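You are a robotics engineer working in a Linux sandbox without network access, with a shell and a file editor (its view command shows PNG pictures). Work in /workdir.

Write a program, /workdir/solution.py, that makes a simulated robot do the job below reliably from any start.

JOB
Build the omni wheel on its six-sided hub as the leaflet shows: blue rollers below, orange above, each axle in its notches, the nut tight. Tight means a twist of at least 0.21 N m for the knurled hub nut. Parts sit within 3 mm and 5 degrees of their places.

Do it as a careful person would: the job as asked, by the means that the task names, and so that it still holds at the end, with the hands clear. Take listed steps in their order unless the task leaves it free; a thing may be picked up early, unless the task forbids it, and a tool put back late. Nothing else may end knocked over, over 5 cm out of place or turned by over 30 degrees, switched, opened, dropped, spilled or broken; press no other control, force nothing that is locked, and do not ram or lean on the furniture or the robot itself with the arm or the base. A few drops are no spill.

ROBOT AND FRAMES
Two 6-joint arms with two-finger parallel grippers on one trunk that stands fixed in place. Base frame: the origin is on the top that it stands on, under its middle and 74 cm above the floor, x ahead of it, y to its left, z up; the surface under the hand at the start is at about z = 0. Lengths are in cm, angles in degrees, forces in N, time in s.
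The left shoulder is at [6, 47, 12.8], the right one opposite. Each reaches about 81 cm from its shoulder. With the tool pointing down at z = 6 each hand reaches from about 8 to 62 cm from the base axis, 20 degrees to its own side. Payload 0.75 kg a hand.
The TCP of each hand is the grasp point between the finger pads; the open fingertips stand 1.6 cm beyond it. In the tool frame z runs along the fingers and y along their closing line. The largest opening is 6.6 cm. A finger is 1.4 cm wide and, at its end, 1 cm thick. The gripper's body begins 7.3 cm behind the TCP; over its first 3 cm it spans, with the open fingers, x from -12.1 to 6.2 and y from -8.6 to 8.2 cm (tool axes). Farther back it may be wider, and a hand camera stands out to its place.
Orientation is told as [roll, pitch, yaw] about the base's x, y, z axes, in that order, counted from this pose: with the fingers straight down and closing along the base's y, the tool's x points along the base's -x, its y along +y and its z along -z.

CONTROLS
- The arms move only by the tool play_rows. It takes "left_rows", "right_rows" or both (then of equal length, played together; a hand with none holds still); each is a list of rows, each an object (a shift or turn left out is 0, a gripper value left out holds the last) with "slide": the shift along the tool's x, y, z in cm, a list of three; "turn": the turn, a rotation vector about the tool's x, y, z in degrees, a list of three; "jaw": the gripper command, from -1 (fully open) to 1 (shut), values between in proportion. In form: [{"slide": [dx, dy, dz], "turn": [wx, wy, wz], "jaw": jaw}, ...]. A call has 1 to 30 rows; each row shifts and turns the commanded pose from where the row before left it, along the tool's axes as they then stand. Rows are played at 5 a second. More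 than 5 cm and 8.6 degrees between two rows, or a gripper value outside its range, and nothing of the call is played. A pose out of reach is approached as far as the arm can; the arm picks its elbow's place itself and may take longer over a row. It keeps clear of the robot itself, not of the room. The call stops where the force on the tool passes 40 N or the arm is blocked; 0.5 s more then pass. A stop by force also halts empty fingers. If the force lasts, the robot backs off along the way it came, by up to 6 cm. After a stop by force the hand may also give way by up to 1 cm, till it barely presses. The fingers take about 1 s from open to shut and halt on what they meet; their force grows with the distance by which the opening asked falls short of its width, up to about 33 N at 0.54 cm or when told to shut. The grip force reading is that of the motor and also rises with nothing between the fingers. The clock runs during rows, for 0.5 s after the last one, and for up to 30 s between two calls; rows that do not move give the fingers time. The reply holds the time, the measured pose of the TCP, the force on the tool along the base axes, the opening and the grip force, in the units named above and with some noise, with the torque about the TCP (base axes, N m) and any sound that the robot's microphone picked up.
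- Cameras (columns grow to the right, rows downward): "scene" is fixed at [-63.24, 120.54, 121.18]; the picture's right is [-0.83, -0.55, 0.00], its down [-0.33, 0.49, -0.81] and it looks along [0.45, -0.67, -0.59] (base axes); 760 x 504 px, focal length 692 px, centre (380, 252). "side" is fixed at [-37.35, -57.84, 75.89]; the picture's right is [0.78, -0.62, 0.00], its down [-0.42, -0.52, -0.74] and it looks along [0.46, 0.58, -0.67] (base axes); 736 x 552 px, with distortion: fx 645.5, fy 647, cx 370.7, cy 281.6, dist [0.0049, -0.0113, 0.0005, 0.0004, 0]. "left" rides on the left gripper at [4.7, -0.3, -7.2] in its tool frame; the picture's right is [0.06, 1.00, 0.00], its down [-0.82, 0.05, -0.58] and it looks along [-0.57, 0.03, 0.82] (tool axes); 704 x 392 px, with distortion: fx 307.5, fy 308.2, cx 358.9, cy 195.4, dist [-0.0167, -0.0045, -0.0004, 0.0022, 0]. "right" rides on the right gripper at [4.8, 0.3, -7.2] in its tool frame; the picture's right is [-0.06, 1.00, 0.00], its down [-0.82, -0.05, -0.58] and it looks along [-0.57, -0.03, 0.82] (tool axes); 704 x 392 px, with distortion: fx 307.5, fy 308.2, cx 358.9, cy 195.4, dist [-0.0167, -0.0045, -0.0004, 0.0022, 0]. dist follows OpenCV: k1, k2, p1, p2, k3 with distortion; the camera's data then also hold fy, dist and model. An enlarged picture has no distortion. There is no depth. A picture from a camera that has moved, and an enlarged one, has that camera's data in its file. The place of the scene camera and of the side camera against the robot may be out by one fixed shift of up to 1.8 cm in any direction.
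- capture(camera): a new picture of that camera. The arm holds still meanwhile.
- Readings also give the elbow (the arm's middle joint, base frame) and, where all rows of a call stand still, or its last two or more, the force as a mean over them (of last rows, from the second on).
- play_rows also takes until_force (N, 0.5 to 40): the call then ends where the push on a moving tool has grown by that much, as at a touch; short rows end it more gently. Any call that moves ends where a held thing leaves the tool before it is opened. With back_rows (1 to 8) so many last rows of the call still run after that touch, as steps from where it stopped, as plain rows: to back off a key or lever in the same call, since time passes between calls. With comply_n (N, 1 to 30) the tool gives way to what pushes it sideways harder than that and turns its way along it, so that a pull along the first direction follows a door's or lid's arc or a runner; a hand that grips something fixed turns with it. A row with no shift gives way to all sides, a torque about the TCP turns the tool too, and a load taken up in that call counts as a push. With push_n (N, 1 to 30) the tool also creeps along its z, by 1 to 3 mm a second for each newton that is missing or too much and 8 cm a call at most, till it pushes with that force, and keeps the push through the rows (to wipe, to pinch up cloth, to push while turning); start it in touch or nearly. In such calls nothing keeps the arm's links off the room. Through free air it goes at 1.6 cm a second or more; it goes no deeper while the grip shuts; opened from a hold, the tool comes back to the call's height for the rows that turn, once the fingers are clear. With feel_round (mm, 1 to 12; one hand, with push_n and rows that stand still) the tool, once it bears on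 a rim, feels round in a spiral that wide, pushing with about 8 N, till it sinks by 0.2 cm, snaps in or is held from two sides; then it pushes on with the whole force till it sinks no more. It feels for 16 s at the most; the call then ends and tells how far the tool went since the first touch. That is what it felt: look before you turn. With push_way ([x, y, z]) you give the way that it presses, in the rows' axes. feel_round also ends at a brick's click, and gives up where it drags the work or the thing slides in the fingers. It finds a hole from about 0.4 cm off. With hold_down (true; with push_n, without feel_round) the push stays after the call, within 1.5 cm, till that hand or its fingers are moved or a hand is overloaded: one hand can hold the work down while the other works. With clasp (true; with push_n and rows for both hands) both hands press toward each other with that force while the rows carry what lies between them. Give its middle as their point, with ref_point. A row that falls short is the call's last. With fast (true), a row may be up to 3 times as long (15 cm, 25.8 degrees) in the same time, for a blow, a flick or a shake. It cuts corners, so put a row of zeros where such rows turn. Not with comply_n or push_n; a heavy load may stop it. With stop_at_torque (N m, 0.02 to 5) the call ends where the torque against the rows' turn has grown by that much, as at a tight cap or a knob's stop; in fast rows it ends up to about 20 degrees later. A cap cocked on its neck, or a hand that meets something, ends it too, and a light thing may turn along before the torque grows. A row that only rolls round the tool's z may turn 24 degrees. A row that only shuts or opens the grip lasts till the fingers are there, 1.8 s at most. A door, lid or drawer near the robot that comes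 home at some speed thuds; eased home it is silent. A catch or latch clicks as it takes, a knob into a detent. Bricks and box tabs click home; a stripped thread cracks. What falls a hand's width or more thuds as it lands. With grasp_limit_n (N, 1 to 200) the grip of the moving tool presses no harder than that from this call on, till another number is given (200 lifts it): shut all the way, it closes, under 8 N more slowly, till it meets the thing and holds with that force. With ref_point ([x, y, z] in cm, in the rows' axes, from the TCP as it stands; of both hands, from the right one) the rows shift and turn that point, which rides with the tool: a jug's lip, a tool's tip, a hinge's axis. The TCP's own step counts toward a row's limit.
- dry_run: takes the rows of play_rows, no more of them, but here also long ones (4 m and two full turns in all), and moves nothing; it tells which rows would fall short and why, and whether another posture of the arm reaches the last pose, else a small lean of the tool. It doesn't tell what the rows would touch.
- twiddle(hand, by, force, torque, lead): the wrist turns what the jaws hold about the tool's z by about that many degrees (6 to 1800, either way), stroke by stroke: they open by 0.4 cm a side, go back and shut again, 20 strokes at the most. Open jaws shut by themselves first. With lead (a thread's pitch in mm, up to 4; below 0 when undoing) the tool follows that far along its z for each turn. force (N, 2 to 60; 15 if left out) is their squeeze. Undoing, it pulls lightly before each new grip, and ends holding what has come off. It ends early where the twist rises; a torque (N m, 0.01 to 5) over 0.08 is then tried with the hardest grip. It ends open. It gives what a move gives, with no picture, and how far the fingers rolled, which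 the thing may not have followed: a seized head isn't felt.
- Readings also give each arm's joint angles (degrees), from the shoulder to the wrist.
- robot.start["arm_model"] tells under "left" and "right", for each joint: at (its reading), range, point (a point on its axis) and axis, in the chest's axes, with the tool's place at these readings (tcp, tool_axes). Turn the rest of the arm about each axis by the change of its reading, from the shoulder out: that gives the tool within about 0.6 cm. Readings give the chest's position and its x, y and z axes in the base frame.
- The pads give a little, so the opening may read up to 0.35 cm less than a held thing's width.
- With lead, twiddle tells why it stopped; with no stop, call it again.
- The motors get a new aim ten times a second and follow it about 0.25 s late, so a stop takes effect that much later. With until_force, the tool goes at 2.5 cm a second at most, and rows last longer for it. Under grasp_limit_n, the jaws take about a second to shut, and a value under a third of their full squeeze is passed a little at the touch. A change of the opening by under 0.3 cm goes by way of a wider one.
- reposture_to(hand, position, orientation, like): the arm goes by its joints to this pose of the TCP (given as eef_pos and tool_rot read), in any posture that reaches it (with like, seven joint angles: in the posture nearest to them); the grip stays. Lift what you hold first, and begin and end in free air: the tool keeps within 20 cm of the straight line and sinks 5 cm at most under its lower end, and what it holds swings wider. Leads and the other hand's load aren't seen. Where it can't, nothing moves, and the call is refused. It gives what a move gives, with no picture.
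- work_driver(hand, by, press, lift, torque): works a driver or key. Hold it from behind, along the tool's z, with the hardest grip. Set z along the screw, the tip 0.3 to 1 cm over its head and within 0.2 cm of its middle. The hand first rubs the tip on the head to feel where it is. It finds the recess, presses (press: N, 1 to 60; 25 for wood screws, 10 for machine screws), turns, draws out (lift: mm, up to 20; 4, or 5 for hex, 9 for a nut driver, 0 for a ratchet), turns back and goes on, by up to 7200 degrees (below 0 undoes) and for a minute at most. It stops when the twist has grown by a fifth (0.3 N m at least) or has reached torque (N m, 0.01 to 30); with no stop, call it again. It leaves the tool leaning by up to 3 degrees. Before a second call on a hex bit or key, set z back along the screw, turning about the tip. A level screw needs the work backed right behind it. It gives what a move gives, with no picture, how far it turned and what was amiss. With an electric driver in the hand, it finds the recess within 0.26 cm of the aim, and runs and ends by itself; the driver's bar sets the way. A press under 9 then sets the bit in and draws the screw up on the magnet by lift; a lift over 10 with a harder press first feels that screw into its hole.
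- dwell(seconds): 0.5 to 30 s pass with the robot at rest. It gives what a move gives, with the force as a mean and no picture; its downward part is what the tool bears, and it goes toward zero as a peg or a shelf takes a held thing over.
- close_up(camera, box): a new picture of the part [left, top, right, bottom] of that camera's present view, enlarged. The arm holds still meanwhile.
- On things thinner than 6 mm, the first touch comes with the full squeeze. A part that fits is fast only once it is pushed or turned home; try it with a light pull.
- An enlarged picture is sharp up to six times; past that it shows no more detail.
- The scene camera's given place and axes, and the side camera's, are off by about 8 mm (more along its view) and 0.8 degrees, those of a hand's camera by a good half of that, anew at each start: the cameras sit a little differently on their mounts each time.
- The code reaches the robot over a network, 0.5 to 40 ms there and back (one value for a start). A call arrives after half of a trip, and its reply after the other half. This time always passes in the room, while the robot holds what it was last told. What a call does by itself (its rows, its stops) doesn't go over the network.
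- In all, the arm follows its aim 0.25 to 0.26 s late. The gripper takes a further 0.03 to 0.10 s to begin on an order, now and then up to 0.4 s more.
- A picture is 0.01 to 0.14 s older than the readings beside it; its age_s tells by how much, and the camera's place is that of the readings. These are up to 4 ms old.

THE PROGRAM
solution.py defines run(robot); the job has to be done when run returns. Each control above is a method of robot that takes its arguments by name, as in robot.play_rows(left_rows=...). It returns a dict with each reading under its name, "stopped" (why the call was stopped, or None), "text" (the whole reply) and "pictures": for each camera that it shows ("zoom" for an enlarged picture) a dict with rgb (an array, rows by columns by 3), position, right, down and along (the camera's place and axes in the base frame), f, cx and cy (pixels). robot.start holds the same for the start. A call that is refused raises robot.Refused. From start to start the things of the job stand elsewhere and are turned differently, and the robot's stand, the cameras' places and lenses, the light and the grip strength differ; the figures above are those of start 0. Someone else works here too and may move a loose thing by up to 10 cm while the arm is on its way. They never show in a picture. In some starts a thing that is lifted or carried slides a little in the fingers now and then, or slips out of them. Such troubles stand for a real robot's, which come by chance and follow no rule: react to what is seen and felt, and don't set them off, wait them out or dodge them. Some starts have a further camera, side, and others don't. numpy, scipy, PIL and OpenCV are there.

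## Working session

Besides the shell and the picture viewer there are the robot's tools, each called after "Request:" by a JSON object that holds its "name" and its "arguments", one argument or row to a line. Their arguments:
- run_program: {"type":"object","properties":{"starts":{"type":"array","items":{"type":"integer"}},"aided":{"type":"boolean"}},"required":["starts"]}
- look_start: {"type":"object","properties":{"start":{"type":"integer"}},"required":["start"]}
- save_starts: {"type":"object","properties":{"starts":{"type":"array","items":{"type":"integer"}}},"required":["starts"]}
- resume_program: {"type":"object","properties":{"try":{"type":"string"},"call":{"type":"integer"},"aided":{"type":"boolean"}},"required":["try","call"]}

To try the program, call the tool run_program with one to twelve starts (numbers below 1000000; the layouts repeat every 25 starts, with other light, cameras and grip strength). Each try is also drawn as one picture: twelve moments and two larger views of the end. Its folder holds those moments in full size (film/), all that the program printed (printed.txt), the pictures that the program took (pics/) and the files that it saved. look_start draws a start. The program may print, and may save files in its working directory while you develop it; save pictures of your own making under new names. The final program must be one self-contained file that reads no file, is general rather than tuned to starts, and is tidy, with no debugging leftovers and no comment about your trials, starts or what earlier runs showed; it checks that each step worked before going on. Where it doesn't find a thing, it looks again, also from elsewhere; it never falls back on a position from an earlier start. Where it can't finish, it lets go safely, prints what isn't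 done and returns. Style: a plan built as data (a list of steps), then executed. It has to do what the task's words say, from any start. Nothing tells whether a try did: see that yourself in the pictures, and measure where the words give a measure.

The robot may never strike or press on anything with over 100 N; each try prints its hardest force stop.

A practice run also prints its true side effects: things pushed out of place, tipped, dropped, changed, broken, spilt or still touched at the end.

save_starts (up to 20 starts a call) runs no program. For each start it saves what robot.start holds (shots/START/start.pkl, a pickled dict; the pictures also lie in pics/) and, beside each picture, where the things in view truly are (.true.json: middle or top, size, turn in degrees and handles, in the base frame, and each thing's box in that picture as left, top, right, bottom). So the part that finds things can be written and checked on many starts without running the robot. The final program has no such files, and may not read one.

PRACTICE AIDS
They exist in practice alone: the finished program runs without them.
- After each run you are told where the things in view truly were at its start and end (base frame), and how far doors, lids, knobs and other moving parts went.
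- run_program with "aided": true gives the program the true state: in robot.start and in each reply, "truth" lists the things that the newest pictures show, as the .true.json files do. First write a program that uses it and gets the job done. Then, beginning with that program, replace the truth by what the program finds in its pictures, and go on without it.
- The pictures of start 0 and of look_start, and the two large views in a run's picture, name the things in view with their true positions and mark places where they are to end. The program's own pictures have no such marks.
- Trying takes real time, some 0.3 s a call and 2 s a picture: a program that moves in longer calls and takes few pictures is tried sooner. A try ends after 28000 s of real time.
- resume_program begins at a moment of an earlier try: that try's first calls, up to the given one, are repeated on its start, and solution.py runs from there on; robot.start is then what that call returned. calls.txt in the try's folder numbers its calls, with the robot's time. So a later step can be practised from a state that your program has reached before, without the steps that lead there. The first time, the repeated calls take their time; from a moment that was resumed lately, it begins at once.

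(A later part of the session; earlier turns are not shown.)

Request:
{"name": "run_program", "arguments": {
  "starts": [33,8,9,10,11,15],
  "aided": true
}}

```text
start 33: the program ran to its end; ended at 353 s after 428 calls; force stops 0; side effects: none; picture: runs/044_start33/film.png
truly, at the start (base frame, cm): six-sided hub middle [19.1, -0.9, 3.5], turned -94.0 degrees; lower carrier middle [17.9, 16.6, 1.2], turned -102.0 degrees; middle carrier middle [17.8, -13.9, 1.6], turned -86.0 degrees; star cover middle [18.7, -26.5, 0.8], turned -86.0 degrees; blue roller middle [7.2, 31.9, 1.5], turned -102.0 degrees; blue roller middle [5.8, 25.1, 1.5], turned -102.0 degrees; blue roller middle [4.3, 18.2, 1.5], turned -102.0 degrees; blue roller middle [11.9, 30.9, 1.5], turned -102.0 degrees; blue roller middle [10.5, 24.1, 1.5], turned -102.0 degrees; blue roller middle [9.0, 17.2, 1.5], turned -102.0 degrees; orange roller middle [4.2, -14.2, 1.5], turned -86.0 degrees; orange roller middle [4.7, -21.1, 1.5], turned -86.0 degrees; orange roller middle [5.2, -28.1, 1.5], turned -86.0 degrees; orange roller middle [9.0, -13.8, 1.5], turned -86.0 degrees; orange roller middle [9.5, -20.8, 1.5], turned -86.0 degrees; orange roller middle [10.0, -27.8, 1.5], turned -86.0 degrees
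truly, at the end (base frame, cm): six-sided hub middle [19.1, -0.9, 3.5], turned -94.0 degrees; lower carrier middle [19.2, -0.9, 1.6], turned -95.0 degrees; middle carrier middle [17.8, -13.9, 1.6], turned -86.0 degrees; star cover middle [18.7, -26.5, 0.8], turned -86.0 degrees; blue roller middle [7.2, 31.9, 1.5], turned -102.0 degrees; blue roller middle [5.8, 25.1, 1.5], turned -102.0 degrees; blue roller middle [4.3, 18.2, 1.5], turned -102.0 degrees; blue roller middle [11.9, 30.9, 1.5], turned -102.0 degrees; blue roller middle [10.5, 24.1, 1.5], turned -102.0 degrees; blue roller middle [9.0, 17.2, 1.5], turned -102.0 degrees; orange roller middle [4.2, -14.2, 1.5], turned -86.0 degrees; orange roller middle [4.7, -21.1, 1.5], turned -86.0 degrees; orange roller middle [5.2, -28.1, 1.5], turned -86.0 degrees; orange roller middle [9.0, -13.8, 1.5], turned -86.0 degrees; orange roller middle [9.5, -20.8, 1.5], turned -86.0 degrees; orange roller middle [10.0, -27.8, 1.5], turned -86.0 degrees
put on the lower carrier: left the tool
put on the lower carrier: the wheel is no longer where it was
stand the hub clear: the hub is nowhere to be seen
stand the hub clear: the hub is nowhere to be seen
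stand the hub clear: the hub is nowhere to be seen
stand the hub clear: the hub is nowhere to be seen
stand the hub clear: the hub is nowhere to be seen
stand the hub clear: the hub is nowhere to be seen
stand the hub clear: the hub is nowhere to be seen
stand the hub clear: the hub is nowhere to be seen
Not done: stand the hub clear; put on the lower carrier; settle the lower carrier; lay in blue roller 1; lay in blue roller 2; lay in blue roller 3; lay in blue roller 4; lay in blue roller 5; lay in blue roller 6; check the blue rollers; put on the middle carrier; settle the middle carrier; lay in orange roller 1; lay in orange roller 2; lay in orange roller 3; lay in orange roller 4; lay in orange roller 5; lay in orange roller 6; check the orange rollers; put on the star cover; settle the star cover; start the nut; run the nut down; tighten the nut.

start 8: the program ran to its end; ended at 1091 s after 978 calls; force stops 0; side effects: none; picture: runs/044_start8/film.png
truly, at the start (base frame, cm): six-sided hub middle [19.1, -0.9, 3.5], turned -94.0 degrees; lower carrier middle [17.9, 16.6, 1.2], turned -102.0 degrees; middle carrier middle [17.8, -13.9, 1.6], turned -86.0 degrees; star cover middle [18.7, -26.5, 0.8], turned -86.0 degrees; blue roller middle [7.2, 31.9, 1.5], turned -102.0 degrees; blue roller middle [5.8, 25.1, 1.5], turned -102.0 degrees; blue roller middle [4.3, 18.2, 1.5], turned -102.0 degrees; blue roller middle [11.9, 30.9, 1.5], turned -102.0 degrees; blue roller middle [10.5, 24.1, 1.5], turned -102.0 degrees; blue roller middle [9.0, 17.2, 1.5], turned -102.0 degrees; orange roller middle [4.2, -14.2, 1.5], turned -86.0 degrees; orange roller middle [4.7, -21.1, 1.5], turned -86.0 degrees; orange roller middle [5.2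, -28.1, 1.5], turned -86.0 degrees; orange roller middle [9.0, -13.8, 1.5], turned -86.0 degrees; orange roller middle [9.5, -20.8, 1.5], turned -86.0 degrees; orange roller middle [10.0, -27.8, 1.5], turned -86.0 degrees
truly, at the end (base frame, cm): six-sided hub middle [18.0, 2.2, 3.5], turned 24.0 degrees; lower carrier middle [18.0, 2.2, 1.6], turned 24.0 degrees; middle carrier middle [18.0, 2.2, 3.6], turned 24.0 degrees; star cover middle [18.0, 2.2, 5.3], turned -96.0 degrees; blue roller middle [18.4, 6.2, 2.0], turned -6.0 degrees; blue roller middle [21.6, 3.9, 2.0], turned 114.0 degrees; blue roller middle [14.4, 0.6, 2.0], turned 114.0 degrees; blue roller middle [17.6, -1.7, 2.0], turned -6.0 degrees; blue roller middle [14.7, 4.5, 2.0], turned 54.0 degrees; blue roller middle [21.2, -0.1, 2.0], turned 54.0 degrees; orange roller middle [15.7, -1.1, 4.4], turned -36.0 degrees; orange roller middle [20.3, 5.4, 4.4], turned -35.0 degrees; orange roller middle [14.0, 2.6, 4.4], turned -96.0 degrees; orange roller middle [16.3, 5.8, 4.4], turned 24.0 degrees; orange roller middle [19.7, -1.4, 4.4], turned 24.0 degrees; orange roller middle [21.9, 1.8, 4.4], turned 84.0 degrees
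put on the lower carrier: left the tool
lay in blue roller 5: left the tool
put on the middle carrier: left the tool
lay in orange roller 4: left the tool
put on the star cover: left the tool
start the nut: left the tool
The wheel is built and its nut is tight.

start 9: the program ran to its end; ended at 1084 s after 1129 calls; force stops 0; side effects: none; picture: runs/044_start9/film.png
truly, at the start (base frame, cm): six-sided hub middle [20.2, 3.7, 3.5], turned -75.0 degrees; lower carrier middle [15.5, 17.2, 1.2], turned -90.0 degrees; middle carrier middle [19.2, -12.7, 1.6], turned -86.0 degrees; star cover middle [20.1, -25.3, 0.8], turned -86.0 degrees; blue roller middle [1.9, 30.1, 1.5], turned -90.0 degrees; blue roller middle [1.9, 23.1, 1.5], turned -90.0 degrees; blue roller middle [1.9, 16.1, 1.5], turned -90.0 degrees; blue roller middle [6.7, 30.0, 1.5], turned -90.0 degrees; blue roller middle [6.7, 23.0, 1.5], turned -90.0 degrees; blue roller middle [6.7, 16.0, 1.5], turned -90.0 degrees; orange roller middle [5.6, -12.9, 1.5], turned -86.0 degrees; orange roller middle [6.1, -19.9, 1.5], turned -86.0 degrees; orange roller middle [6.6, -26.9, 1.5], turned -86.0 degrees; orange roller middle [10.4, -12.6, 1.5], turned -86.0 degrees; orange roller middle [10.9, -19.6, 1.5], turned -86.0 degrees; orange roller middle [11.4, -26.6, 1.5], turned -86.0 degrees
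truly, at the end (base frame, cm): six-sided hub middle [20.3, 2.2, 3.5], turned -21.0 degrees; lower carrier middle [20.2, 2.2, 1.6], turned -18.0 degrees; middle carrier middle [20.3, 2.2, 3.6], turned -16.0 degrees; star cover middle [20.2, -3.3, 4.9], turned -65.0 degrees; blue roller middle [21.2, -1.7, 2.0], turned 13.0 degrees; blue roller middle [24.1, 1.0, 2.0], turned -107.0 degrees; blue roller middle [16.4, 3.3, 2.0], turned -107.0 degrees; blue roller middle [19.3, 6.0, 2.0], turned 13.0 degrees; blue roller middle [17.3, -0.6, 2.0], turned -47.0 degrees; blue roller middle [23.1, 4.9, 2.0], turned -47.0 degrees; orange roller middle [24.1, 3.2, 4.4], turned -76.0 degrees; orange roller middle [19.2, -1.7, 4.4], turned -16.0 degrees; orange roller middle [23.1, -0.6, 4.4], turned -135.0 degrees; orange roller middle [21.4, 6.0, 4.4], turned -16.0 degrees; orange roller middle [16.4, 1.3, 4.4], turned -76.0 degrees; orange roller middle [17.5, 5.0, 4.4], turned -136.0 degrees
put on the lower carrier: left the tool
lay in blue roller 4: left the tool
put on the middle carrier: left the tool
lay in orange roller 4: left the tool
lay in orange roller 4: the orange roller does not go into its notches
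put on the star cover: left the tool
put on the star cover: the star cover is nowhere to be seen
put on the star cover: the star cover is nowhere to be seen
put on the star cover: the star cover is nowhere to be seen
put on the star cover: the star cover is nowhere to be seen
put on the star cover: the star cover is nowhere to be seen
put on the star cover: the star cover is nowhere to be seen
put on the star cover: the star cover is nowhere to be seen
Not done: put on the star cover; settle the star cover; start the nut; run the nut down; tighten the nut.

start 10: the program ran to its end; ended at 334 s after 425 calls; force stops 0; side effects: none; picture: runs/044_start10/film.png
truly, at the start (base frame, cm): six-sided hub middle [17.5, -0.9, 3.5], turned -86.0 degrees; lower carrier middle [20.6, 15.8, 1.2], turned -85.0 degrees; middle carrier middle [17.7, -18.1, 1.6], turned -93.0 degrees; star cover middle [17.0, -30.7, 0.8], turned -93.0 degrees; blue roller middle [5.9, 27.3, 1.5], turned -85.0 degrees; blue roller middle [6.5, 20.4, 1.5], turned -85.0 degrees; blue roller middle [7.1, 13.4, 1.5], turned -85.0 degrees; blue roller middle [10.7, 27.8, 1.5], turned -85.0 degrees; blue roller middle [11.3, 20.8, 1.5], turned -85.0 degrees; blue roller middle [11.9, 13.8, 1.5], turned -85.0 degrees; orange roller middle [4.1, -16.6, 1.5], turned -93.0 degrees; orange roller middle [3.7, -23.6, 1.5], turned -93.0 degrees; orange roller middle [3.3, -30.6, 1.5], turned -93.0 degrees; orange roller middle [8.9, -16.9, 1.5], turned -93.0 degrees; orange roller middle [8.5, -23.9, 1.5], turned -93.0 degrees; orange roller middle [8.1, -30.9, 1.5], turned -93.0 degrees
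truly, at the end (base frame, cm): six-sided hub middle [17.5, -0.9, 3.5], turned -86.0 degrees; lower carrier middle [17.6, -0.9, 1.6], turned -86.0 degrees; middle carrier middle [17.7, -18.1, 1.6], turned -93.0 degrees; star cover middle [17.0, -30.7, 0.8], turned -93.0 degrees; blue roller middle [5.9, 27.3, 1.5], turned -85.0 degrees; blue roller middle [6.5, 20.4, 1.5], turned -85.0 degrees; blue roller middle [7.1, 13.4, 1.5], turned -85.0 degrees; blue roller middle [10.7, 27.8, 1.5], turned -85.0 degrees; blue roller middle [11.3, 20.8, 1.5], turned -85.0 degrees; blue roller middle [11.9, 13.8, 1.5], turned -85.0 degrees; orange roller middle [4.1, -16.6, 1.5], turned -93.0 degrees; orange roller middle [3.7, -23.6, 1.5], turned -93.0 degrees; orange roller middle [3.3, -30.6, 1.5], turned -93.0 degrees; orange roller middle [8.9, -16.9, 1.5], turned -93.0 degrees; orange roller middle [8.5, -23.9, 1.5], turned -93.0 degrees; orange roller middle [8.1, -30.9, 1.5], turned -93.0 degrees
put on the lower carrier: left the tool
put on the lower carrier: the wheel is no longer where it was
stand the hub clear: the hub is nowhere to be seen
stand the hub clear: the hub is nowhere to be seen
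stand the hub clear: the hub is nowhere to be seen
stand the hub clear: the hub is nowhere to be seen
stand the hub clear: the hub is nowhere to be seen
stand the hub clear: the hub is nowhere to be seen
stand the hub clear: the hub is nowhere to be seen
stand the hub clear: the hub is nowhere to be seen
Not done: stand the hub clear; put on the lower carrier; settle the lower carrier; lay in blue roller 1; lay in blue roller 2; lay in blue roller 3; lay in blue roller 4; lay in blue roller 5; lay in blue roller 6; check the blue rollers; put on the middle carrier; settle the middle carrier; lay in orange roller 1; lay in orange roller 2; lay in orange roller 3; lay in orange roller 4; lay in orange roller 5; lay in orange roller 6; check the orange rollers; put on the star cover; settle the star cover; start the nut; run the nut down; tighten the nut.

start 11: the program ran to its end; ended at 1145 s after 1243 calls; force stops 0; side effects: none; picture: runs/044_start11/film.png
truly, at the start (base frame, cm): six-sided hub middle [16.7, 2.9, 3.5], turned -115.0 degrees; lower carrier middle [19.8, 21.3, 1.2], turned -74.0 degrees; middle carrier middle [19.9, -16.1, 1.6], turned -92.0 degrees; star cover middle [19.3, -28.7, 0.8], turned -92.0 degrees; blue roller middle [3.2, 29.9, 1.5], turned -74.0 degrees; blue roller middle [5.1, 23.1, 1.5], turned -74.0 degrees; blue roller middle [7.1, 16.4, 1.5], turned -74.0 degrees; blue roller middle [7.8, 31.2, 1.5], turned -74.0 degrees; blue roller middle [9.8, 24.5, 1.5], turned -74.0 degrees; blue roller middle [11.7, 17.7, 1.5], turned -74.0 degrees; orange roller middle [6.3, -14.8, 1.5], turned -92.0 degrees; orange roller middle [6.0, -21.8, 1.5], turned -92.0 degrees; orange roller middle [5.7, -28.8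, 1.5], turned -92.0 degrees; orange roller middle [11.1, -15.0, 1.5], turned -92.0 degrees; orange roller middle [10.8, -22.0, 1.5], turned -92.0 degrees; orange roller middle [10.5, -29.0, 1.5], turned -92.0 degrees
truly, at the end (base frame, cm): six-sided hub middle [16.7, 2.7, 3.5], turned 33.0 degrees; lower carrier middle [16.7, 2.7, 1.6], turned 94.0 degrees; middle carrier middle [16.7, 2.7, 3.6], turned 34.0 degrees; star cover middle [16.7, 2.7, 5.3], turned -86.0 degrees; blue roller middle [20.0, 4.9, 2.0], turned 124.0 degrees; blue roller middle [20.3, 0.9, 2.0], turned 64.0 degrees; blue roller middle [17.0, -1.2, 2.0], turned 4.0 degrees; blue roller middle [13.4, 0.5, 2.0], turned 124.0 degrees; blue roller middle [16.5, 6.7, 2.0], turned 4.0 degrees; blue roller middle [13.1, 4.5, 2.0], turned 64.0 degrees; orange roller middle [20.6, 3.0, 4.4], turned 94.0 degrees; orange roller middle [18.9, -0.6, 4.4], turned -146.0 degrees; orange roller middle [14.4, 5.9, 4.4], turned -146.0 degrees; orange roller middle [14.8, -0.9, 4.4], turned 154.0 degrees; orange roller middle [12.7, 2.4, 4.4], turned 94.0 degrees; orange roller middle [18.4, 6.2, 4.4], turned 154.0 degrees
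put on the lower carrier: left the tool
lay in blue roller 5: left the tool
put on the middle carrier: left the tool
put on the middle carrier: the middle carrier is nowhere to be seen
put on the middle carrier: the middle carrier is nowhere to be seen
lay in orange roller 6: left the tool
lay in orange roller 6: the orange roller cannot be reached
lay in orange roller 6: the orange roller cannot be reached
put on the star cover: left the tool
put on the star cover: the wheel is no longer where it was
stand the hub clear: the middle carrier is nowhere to be seen
stand the hub clear: the middle carrier is nowhere to be seen
stand the hub clear: the middle carrier is nowhere to be seen
stand the hub clear: the middle carrier is nowhere to be seen
stand the hub clear: the middle carrier is nowhere to be seen
stand the hub clear: the middle carrier is nowhere to be seen
stand the hub clear: the middle carrier is nowhere to be seen
stand the hub clear: the middle carrier is nowhere to be seen
Not done: stand the hub clear; put on the star cover; settle the star cover; start the nut; run the nut down; tighten the nut.

start 15: the program ran to its end; ended at 337 s after 425 calls; force stops 0; side effects: none; picture: runs/044_start15/film.png
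truly, at the start (base frame, cm): six-sided hub middle [20.2, 1.0, 3.5], turned -112.0 degrees; lower carrier middle [17.9, 18.9, 1.2], turned -77.0 degrees; middle carrier middle [19.4, -14.0, 1.6], turned -95.0 degrees; star cover middle [18.3, -26.6, 0.8], turned -95.0 degrees; blue roller middle [1.8, 28.4, 1.5], turned -77.0 degrees; blue roller middle [3.3, 21.6, 1.5], turned -77.0 degrees; blue roller middle [4.9, 14.7, 1.5], turned -77.0 degrees; blue roller middle [6.4, 29.5, 1.5], turned -77.0 degrees; blue roller middle [8.0, 22.6, 1.5], turned -77.0 degrees; blue roller middle [9.6, 15.8, 1.5], turned -77.0 degrees; orange roller middle [6.0, -12.1, 1.5], turned -95.0 degrees; orange roller middle [5.3, -19.1, 1.5], turned -95.0 degrees; orange roller middle [4.7, -26.1, 1.5], turned -95.0 degrees; orange roller middle [10.7, -12.5, 1.5], turned -95.0 degrees; orange roller middle [10.1, -19.5, 1.5], turned -95.0 degrees; orange roller middle [9.5, -26.5, 1.5], turned -95.0 degrees
truly, at the end (base frame, cm): six-sided hub middle [20.2, 1.0, 3.5], turned -112.0 degrees; lower carrier middle [20.2, 1.0, 1.6], turned -52.0 degrees; middle carrier middle [19.4, -14.0, 1.6], turned -95.0 degrees; star cover middle [18.3, -26.6, 0.8], turned -95.0 degrees; blue roller middle [1.8, 28.4, 1.5], turned -77.0 degrees; blue roller middle [3.3, 21.6, 1.5], turned -77.0 degrees; blue roller middle [4.9, 14.7, 1.5], turned -77.0 degrees; blue roller middle [6.5, 29.5, 1.5], turned -77.0 degrees; blue roller middle [8.0, 22.6, 1.5], turned -77.0 degrees; blue roller middle [9.6, 15.8, 1.5], turned -77.0 degrees; orange roller middle [6.0, -12.1, 1.5], turned -95.0 degrees; orange roller middle [5.3, -19.1, 1.5], turned -95.0 degrees; orange roller middle [4.7,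 -26.1, 1.5], turned -95.0 degrees; orange roller middle [10.7, -12.5, 1.5], turned -95.0 degrees; orange roller middle [10.1, -19.5, 1.5], turned -95.0 degrees; orange roller middle [9.5, -26.5, 1.5], turned -95.0 degrees
put on the lower carrier: left the tool
put on the lower carrier: the wheel is no longer where it was
stand the hub clear: the hub is nowhere to be seen
stand the hub clear: the hub is nowhere to be seen
stand the hub clear: the hub is nowhere to be seen
stand the hub clear: the hub is nowhere to be seen
stand the hub clear: the hub is nowhere to be seen
stand the hub clear: the hub is nowhere to be seen
stand the hub clear: the hub is nowhere to be seen
stand the hub clear: the hub is nowhere to be seen
Not done: stand the hub clear; put on the lower carrier; settle the lower carrier; lay in blue roller 1; lay in blue roller 2; lay in blue roller 3; lay in blue roller 4; lay in blue roller 5; lay in blue roller 6; check the blue rollers; put on the middle carrier; settle the middle carrier; lay in orange roller 1; lay in orange roller 2; lay in orange roller 3; lay in orange roller 4; lay in orange roller 5; lay in orange roller 6; check the orange rollers; put on the star cover; settle the star cover; start the nut; run the nut down; tighten the nut.
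```

```bash
cd /workdir && ls && wc -l src/*.py && cat mk.sh && cat dev/e26.py
```

```text
dev
lg.sh
mk.sh
mont.py
pics
runs
shots
solution.py
src
start0
tri.py
v
   72 src/a_geom.py
  219 src/b_shapes.py
  184 src/c_fit.py
  299 src/d_arm.py
  151 src/e_world.py
  195 src/f_sight.py
  341 src/g_handling.py
  314 src/h_job.py
   71 src/i_plan.py
 1846 total
#!/bin/bash
cd /workdir; cat src/*.py dev/hooks.py dev/$1.py > solution.py
# practice only: drop each kind of part once, at a moment that varies
class Inj: done=set();rng=None;plan={};n=collections.Counter();last=None;k=0
@wrapm(Hand,'play')
def _(old,h,rows,**o):
    if Inj.rng is None:
        Inj.rng=np.random.default_rng(int(abs(D.robot.start['left_joint angles'][3])*1000+abs(D.robot.start['right_eef_pos'][1])*100))
        for kind in (LOWER,BLUE,MIDDLE,ORANGE,STAR,NUT):
            Inj.plan[kind]=(int(Inj.rng.integers(1,7)) if kind.rolls else 1,int(Inj.rng.choice([1,2,2,2])),Inj.rng.uniform(.15,1))
        say('NOTE plan',{k.name:v for k,v in Inj.plan.items()})
    t=h.load
    if t is not None and not isinstance(t,Wheel):
        if t is not Inj.last: Inj.last=t;Inj.n[t.kind]+=1;Inj.k=0
        Inj.k+=1;nth,phase,frac=Inj.plan[t.kind]
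        if t.kind not in Inj.done and Inj.n[t.kind]==nth and Inj.k==phase:
            Inj.done.add(t.kind);old(h,rows[:max(1,int(len(rows)*frac))])
            old(h,[{'jaw':jaw_for(h.opening+.9)},{}]);say('NOTE DROP',t.kind.name,'at',t.place[:3,3]);old(h,[{'jaw':1},{},{}])
            h.command,h.aligned=h.reading,False
            raise Stopped('left the tool')
    return old(h,rows,**o)
```

```bash
cd /workdir && cat src/a_geom.py src/b_shapes.py
```

```text
import collections
import copy
import itertools

import cv2
import numpy as np
from scipy.linalg import block_diag
from scipy.spatial.transform import Rotation

cv2.setNumThreads(1)
UP = np.array([0.0, 0.0, 1.0])


# ---------------------------------------------------------------- poses

def unit(v):
    return v / np.maximum(np.linalg.norm(v, axis=-1, keepdims=True), 1e-12)


def turn(vector):
    """Rotation matrix of a rotation vector in degrees."""
    return cv2.Rodrigues(np.radians(vector))[0]


def turn_of(matrix):
    return np.degrees(Rotation.from_matrix(matrix).as_rotvec())


def pose(place=(0, 0, 0), axes=None):
    out = np.eye(4)
    out[:3, 3] = place
    if axes is not None:
        out[:3, :3] = axes
    return out


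def flat(x=0.0, y=0.0, z=0.0, yaw=0.0):
    return pose((x, y, z), turn([0, 0, yaw]))


def inverse(a):
    return pose(-a[:3, :3].T @ a[:3, 3], a[:3, :3].T)


def carry(a, points):
    return np.asarray(points) @ a[:3, :3].T + a[:3, 3]


def nudged(a, step):
    """The pose shifted by step[:3] and turned about its own origin by step[3:], in the outer axes."""
    return pose(a[:3, 3] + step[:3], turn(step[3:]) @ a[:3, :3])


def gap(a, b):
    """The step that takes pose b to pose a."""
    return np.r_[a[:3, 3] - b[:3, 3], turn_of(a[:3, :3] @ b[:3, :3].T)]


def yaw_of(a):
    return np.degrees(np.arctan2(a[1, 0], a[0, 0]))


def tilt_of(a):
    return np.degrees(np.arccos(np.clip(a[2, 2], -1, 1)))


def wrap(angle, period=360.0):
    return (angle + period / 2) % period - period / 2


def raised(a, height):
    return pose((0, 0, height)) @ a


# ---------------------------------------------------------------- shapes of the parts

def line_samples(a, b, normal, spacing=0.16):
    """Rows of [point, tangent, outward direction] along a straight edge."""
    a, b = np.array(a, float), np.array(b, float)
    count = max(1, int(round(np.linalg.norm(b - a) / spacing)))
    points = a + np.outer((np.arange(count) + 0.5) / count, b - a)
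    return np.hstack([points, np.tile(np.r_[unit(b - a), unit(np.array(normal, float))], (count, 1))])


def moved_samples(a, rows):
    return np.hstack([carry(a, rows[:, :3]), rows[:, 3:6] @ a[:3, :3].T, rows[:, 6:] @ a[:3, :3].T])


class Prism:
    """Closed outlines (solid on their left) drawn up from z0 to z1."""
    CELL, HALF = 0.02, 5.3

    def __init__(self, outlines, z0, z1, top=True, foot=True, upright=True):
        self.z0, self.z1 = z0, z1
        side = int(2 * self.HALF / self.CELL)
        self.mask = np.zeros((side, side), np.uint8)
        cv2.fillPoly(self.mask, [np.round(((o + self.HALF) / self.CELL - 0.5) * 8).astype(np.int32)
                                 for o in outlines], 1, shift=3)
        rows = []
        for outline in outlines:
            for before, a, b in zip(np.roll(outline, 1, 0), outline, np.roll(outline, -1, 0)):
                out, out_before = (unit(np.array([d[1], -d[0], 0])) for d in (b - a, a - before))
                if top:
                    rows.append(line_samples([*a, z1], [*b, z1], out + UP))
                if foot:
                    rows.append(line_samples([*a, z0], [*b, z0], out + 0.1 * UP, 0.3))
                if upright and out @ out_before < 0.8:
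                    rows.append(line_samples([*a, z0], [*a, z1], out + out_before, 0.25))
        self.rows = np.vstack(rows)

    def edges(self, eye):
        return self.rows

    def holds(self, points):
        inside = (points[:, 2] > self.z0) & (points[:, 2] < self.z1)
        cells = np.clip(((points[inside, :2] + self.HALF) / self.CELL).astype(int), 0, len(self.mask) - 1)
        inside[inside] = self.mask[cells[:, 1], cells[:, 0]] > 0
        return inside


class Lathe:
    """A profile of (z, radius) turned about z; the rings listed show as edges."""

    def __init__(self, profile, rings, bore=0.0, spacing=0.12):
        self.z, self.r = np.array(profile, float).T
        self.bore, self.spacing = bore, spacing
        rows = [np.zeros((0, 9))]
        for z, r, outward, upward in rings:
            angle = np.linspace(0, 2 * np.pi, max(12, int(2 * np.pi * r / spacing)), endpoint=False)
            radial = np.c_[np.cos(angle), np.sin(angle), 0 * angle]
            rows.append(np.hstack([r * radial + z * UP, np.cross(UP, radial), unit(outward * radial + upward * UP)]))
        self.rows = np.vstack(rows)

    def edges(self, eye):
        rows = [self.rows]
        for z0, z1, r0, r1 in zip(self.z, self.z[1:], self.r, self.r[1:]):
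            slope = (r1 - r0) / (z1 - z0)
            cosine = (r0 + slope * (eye[2] - z0)) / max(np.hypot(eye[0], eye[1]), 1e-6)
            if abs(cosine) < 1 and z1 - z0 > self.spacing:
                for angle in np.arctan2(eye[1], eye[0]) + np.arccos(cosine) * np.array([-1, 1]):
                    radial = np.array([np.cos(angle), np.sin(angle), 0])
                    rows.append(line_samples(r0 * radial + z0 * UP, r1 * radial + z1 * UP,
                                             radial - slope * UP, self.spacing))
        return np.vstack(rows)

    def holds(self, points):
        radius = np.hypot(points[:, 0], points[:, 1])
        return (radius < np.interp(points[:, 2], self.z, self.r, left=0, right=0)) & (radius >= self.bore)


class Wire:
    """Bare edges that hide nothing."""

    def __init__(self, rows):
        self.rows = np.vstack(rows)

    def edges(self, eye):
        return self.rows

    def holds(self, points):
        return np.zeros(len(points), bool)


class Screen:
    """A shape that hides what lies behind it and shows no edges of its own."""

    def __init__(self, shape):
        self.holds = shape.holds

    def edges(self, eye):
        return np.zeros((0, 9))


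class Group:
    """Shapes at their poses in one frame."""

    def __init__(self, members):
        self.members = [(shape, at, inverse(at)) for shape, at in members]

    def edges(self, eye):
        return np.vstack([moved_samples(at, shape.edges(carry(back, eye))) for shape, at, back in self.members])

    def holds(self, points):
        return np.any([shape.holds(carry(back, points)) for shape, at, back in self.members], axis=0)


def six_times(points):
    return np.vstack([np.array(points) @ turn([0, 0, 60 * k])[:2, :2].T for k in range(6)])


def hexagon(apothem, yaw=0.0):
    """Hexagon with a flat toward the given direction."""
    angle = np.radians(yaw + 30 + 60 * np.arange(6))
    return apothem / np.cos(np.pi / 6) * np.c_[np.cos(angle), np.sin(angle)]


PLATE_RADIUS, CARRIER, COVER, HOLE_APOTHEM = 5.0, 1.6, 0.82, 0.86
BOSS_RADIUS, BOSS_HALF, KNEE_RADIUS, POCKET_HALF = 1.6, 0.54, 2.9, 1.35
ORBIT, NOTCH_HALF, NOTCH_END, NOTCH_DEPTH = 4.05, 0.24, 1.96, 0.55
FLANGE_RADIUS, FLANGE_TOP, POST_APOTHEM, POST_TOP = 2.9, 0.8, 0.82, 5.1
NECK_APOTHEM, NECK_TOP, STUD_RADIUS, STUD_TOP, THREAD_PITCH = 0.565, 5.5, 0.4, 6.9, 0.125
ROLLER_RADIUS, AXLE_RADIUS, AXLE_HALF = 1.1, 0.2, 1.85
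NUT_RADIUS, FLUTE_RADIUS, BORE_RADIUS, NUT_HEIGHT = 1.62, 1.53, 0.44, 1.4


def star_outline(notched):
    """Outline of a six-armed plate with a roller pocket toward +x."""
    side = [(BOSS_RADIUS, BOSS_HALF), (KNEE_RADIUS, POCKET_HALF)]
    if notched:
        side += [(ORBIT - NOTCH_HALF, POCKET_HALF), (ORBIT - NOTCH_HALF, NOTCH_END),
                 (ORBIT + NOTCH_HALF, NOTCH_END), (ORBIT + NOTCH_HALF, POCKET_HALF)]
    corner = np.arcsin(POCKET_HALF / PLATE_RADIUS)
    arc = [(PLATE_RADIUS * np.cos(a), PLATE_RADIUS * np.sin(a)) for a in np.linspace(corner, np.pi / 3 - corner, 6)]
    other = (np.array(side) * [1, -1])[::-1] @ turn([0, 0, 60])[:2, :2].T
    return six_times(np.vstack([side, arc, other]))


def plate(z0, z1, yaw, notched):
    """A six-armed plate whose pockets stand at yaw from the flats of its hole."""
    hole = hexagon(HOLE_APOTHEM, -yaw)[::-1]
    if not notched:
        return [(Prism([star_outline(False), hole], z0, z1), flat(yaw=yaw))]
    floor = z1 - NOTCH_DEPTH
    return [(Prism([star_outline(False), hole], z0, floor, top=False), flat(yaw=yaw)),
            (Prism([star_outline(True), hole], floor, z1, foot=False), flat(yaw=yaw))]


def hub_parts():
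    flange = Lathe([(0, FLANGE_RADIUS), (FLANGE_TOP, FLANGE_RADIUS)],
                   [(FLANGE_TOP - 0.04, FLANGE_RADIUS - 0.03, 1, 1), (0.05, FLANGE_RADIUS, 1, 0)])
    post = Prism([hexagon(POST_APOTHEM)], FLANGE_TOP, POST_TOP)
    low, high = hexagon(POST_APOTHEM), hexagon(NECK_APOTHEM)
    lead = Wire([line_samples([*a, POST_TOP], [*b, NECK_TOP], [*a, 1], 0.1) for a, b in zip(low, high)]
                + [line_samples([*a, NECK_TOP], [*b, NECK_TOP], UP, 0.1) for a, b in zip(high, np.roll(high, 1, 0))])
    cone = Lathe([(POST_TOP, POST_APOTHEM - 0.02), (NECK_TOP, NECK_APOTHEM - 0.02)], [], spacing=9)
    stud = Lathe([(NECK_TOP, STUD_RADIUS), (STUD_TOP - 0.1, STUD_RADIUS), (STUD_TOP, STUD_RADIUS - 0.1)],
                 [(STUD_TOP, STUD_RADIUS - 0.1, 1, 2)])
    return flange, post, lead, cone, stud


def roller_shape():
    """A barrel on its axle, along x."""
    _, shoulder, face = half = [(0.4, ROLLER_RADIUS), (1.11, 0.98), (1.21, 0.865)]
    rings = [(side * z, r, 1, side * slant) for (z, r), slant in ((face, 2), (shoulder, 0.5)) for side in (-1, 1)]
    barrel = Lathe([(-z, r) for z, r in half[::-1]] + half, rings, spacing=0.08)
    axle = Lathe([(side * (AXLE_HALF - 0.1), AXLE_RADIUS) for side in (-1, 1)], [], spacing=0.08)
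    along_x = pose(axes=turn([0, 90, 0]))
    return Group([(barrel, along_x), (axle, along_x)])


def nut_shape():
    angle = np.radians(np.arange(0, 360, 20)[:, None] + [-2.5, 2.5, 7.5, 12.5]).ravel()
    circle = np.c_[np.cos(angle), np.sin(angle)]
    rim = np.tile([NUT_RADIUS, NUT_RADIUS, FLUTE_RADIUS, FLUTE_RADIUS], 18)[:, None] * circle
    return Prism([rim, BORE_RADIUS * circle[::-2]], 0, NUT_HEIGHT, foot=False, upright=False)


FINGER_SHELL = np.array([0.38, 0.0, -0.08])


def finger_edges(opening):
    """The fingers' outlines as their own camera sees them."""
    rows = []
    for side in (-1, 1):
        near, far = np.array([[0.505, side * opening / 2, 0], [-0.505, side * opening / 2, 0]]) + FINGER_SHELL
        back = near + [0, side * 0.15, 0]
        rows += [line_samples(near, far, UP, 0.05),
                 line_samples(back, back + 2.5 * np.array([0.207, side * 0.436, -1]), UP, 0.08),
                 line_samples(far, far + 2.5 * np.array([-0.329, side * 0.089, -1]), UP, 0.08)]
    return Wire(rows)


def finger_bodies(opening):
    """Convex bodies that cover the fingers in their own camera's picture."""
    corners = np.array([[0.51, 0, 0], [0.51, 0.15, 0], [-0.51, 0, 0], [1.65, 2.45, -5.3], [1.9, 12, -5.3],
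                        [-3.15, 0.7, -8], [-3.15, 12, -8]]) + FINGER_SHELL + [0, opening / 2, 0]
    return [corners, corners * [1, -1, 1]]


def build_shapes():
    flange, post, lead, cone, stud = hub_parts()
    return {
        'hub': Group([(shape, pose()) for shape in (flange, post, lead, cone, stud)]),
        'post': Group([(shape, pose()) for shape in (post, lead, cone, stud)]),
        'stud': Group([(shape, pose()) for shape in (Screen(post), cone, stud)]),
        'lower carrier': Group(plate(0, CARRIER, 0, True)),
        'middle carrier': Group(plate(0, COVER, 0, False) + plate(COVER, COVER + CARRIER, 30, True)),
        'star cover': Group(plate(0, COVER, 30, False)),
        'roller': roller_shape(),
        'nut': nut_shape(),
    }
```

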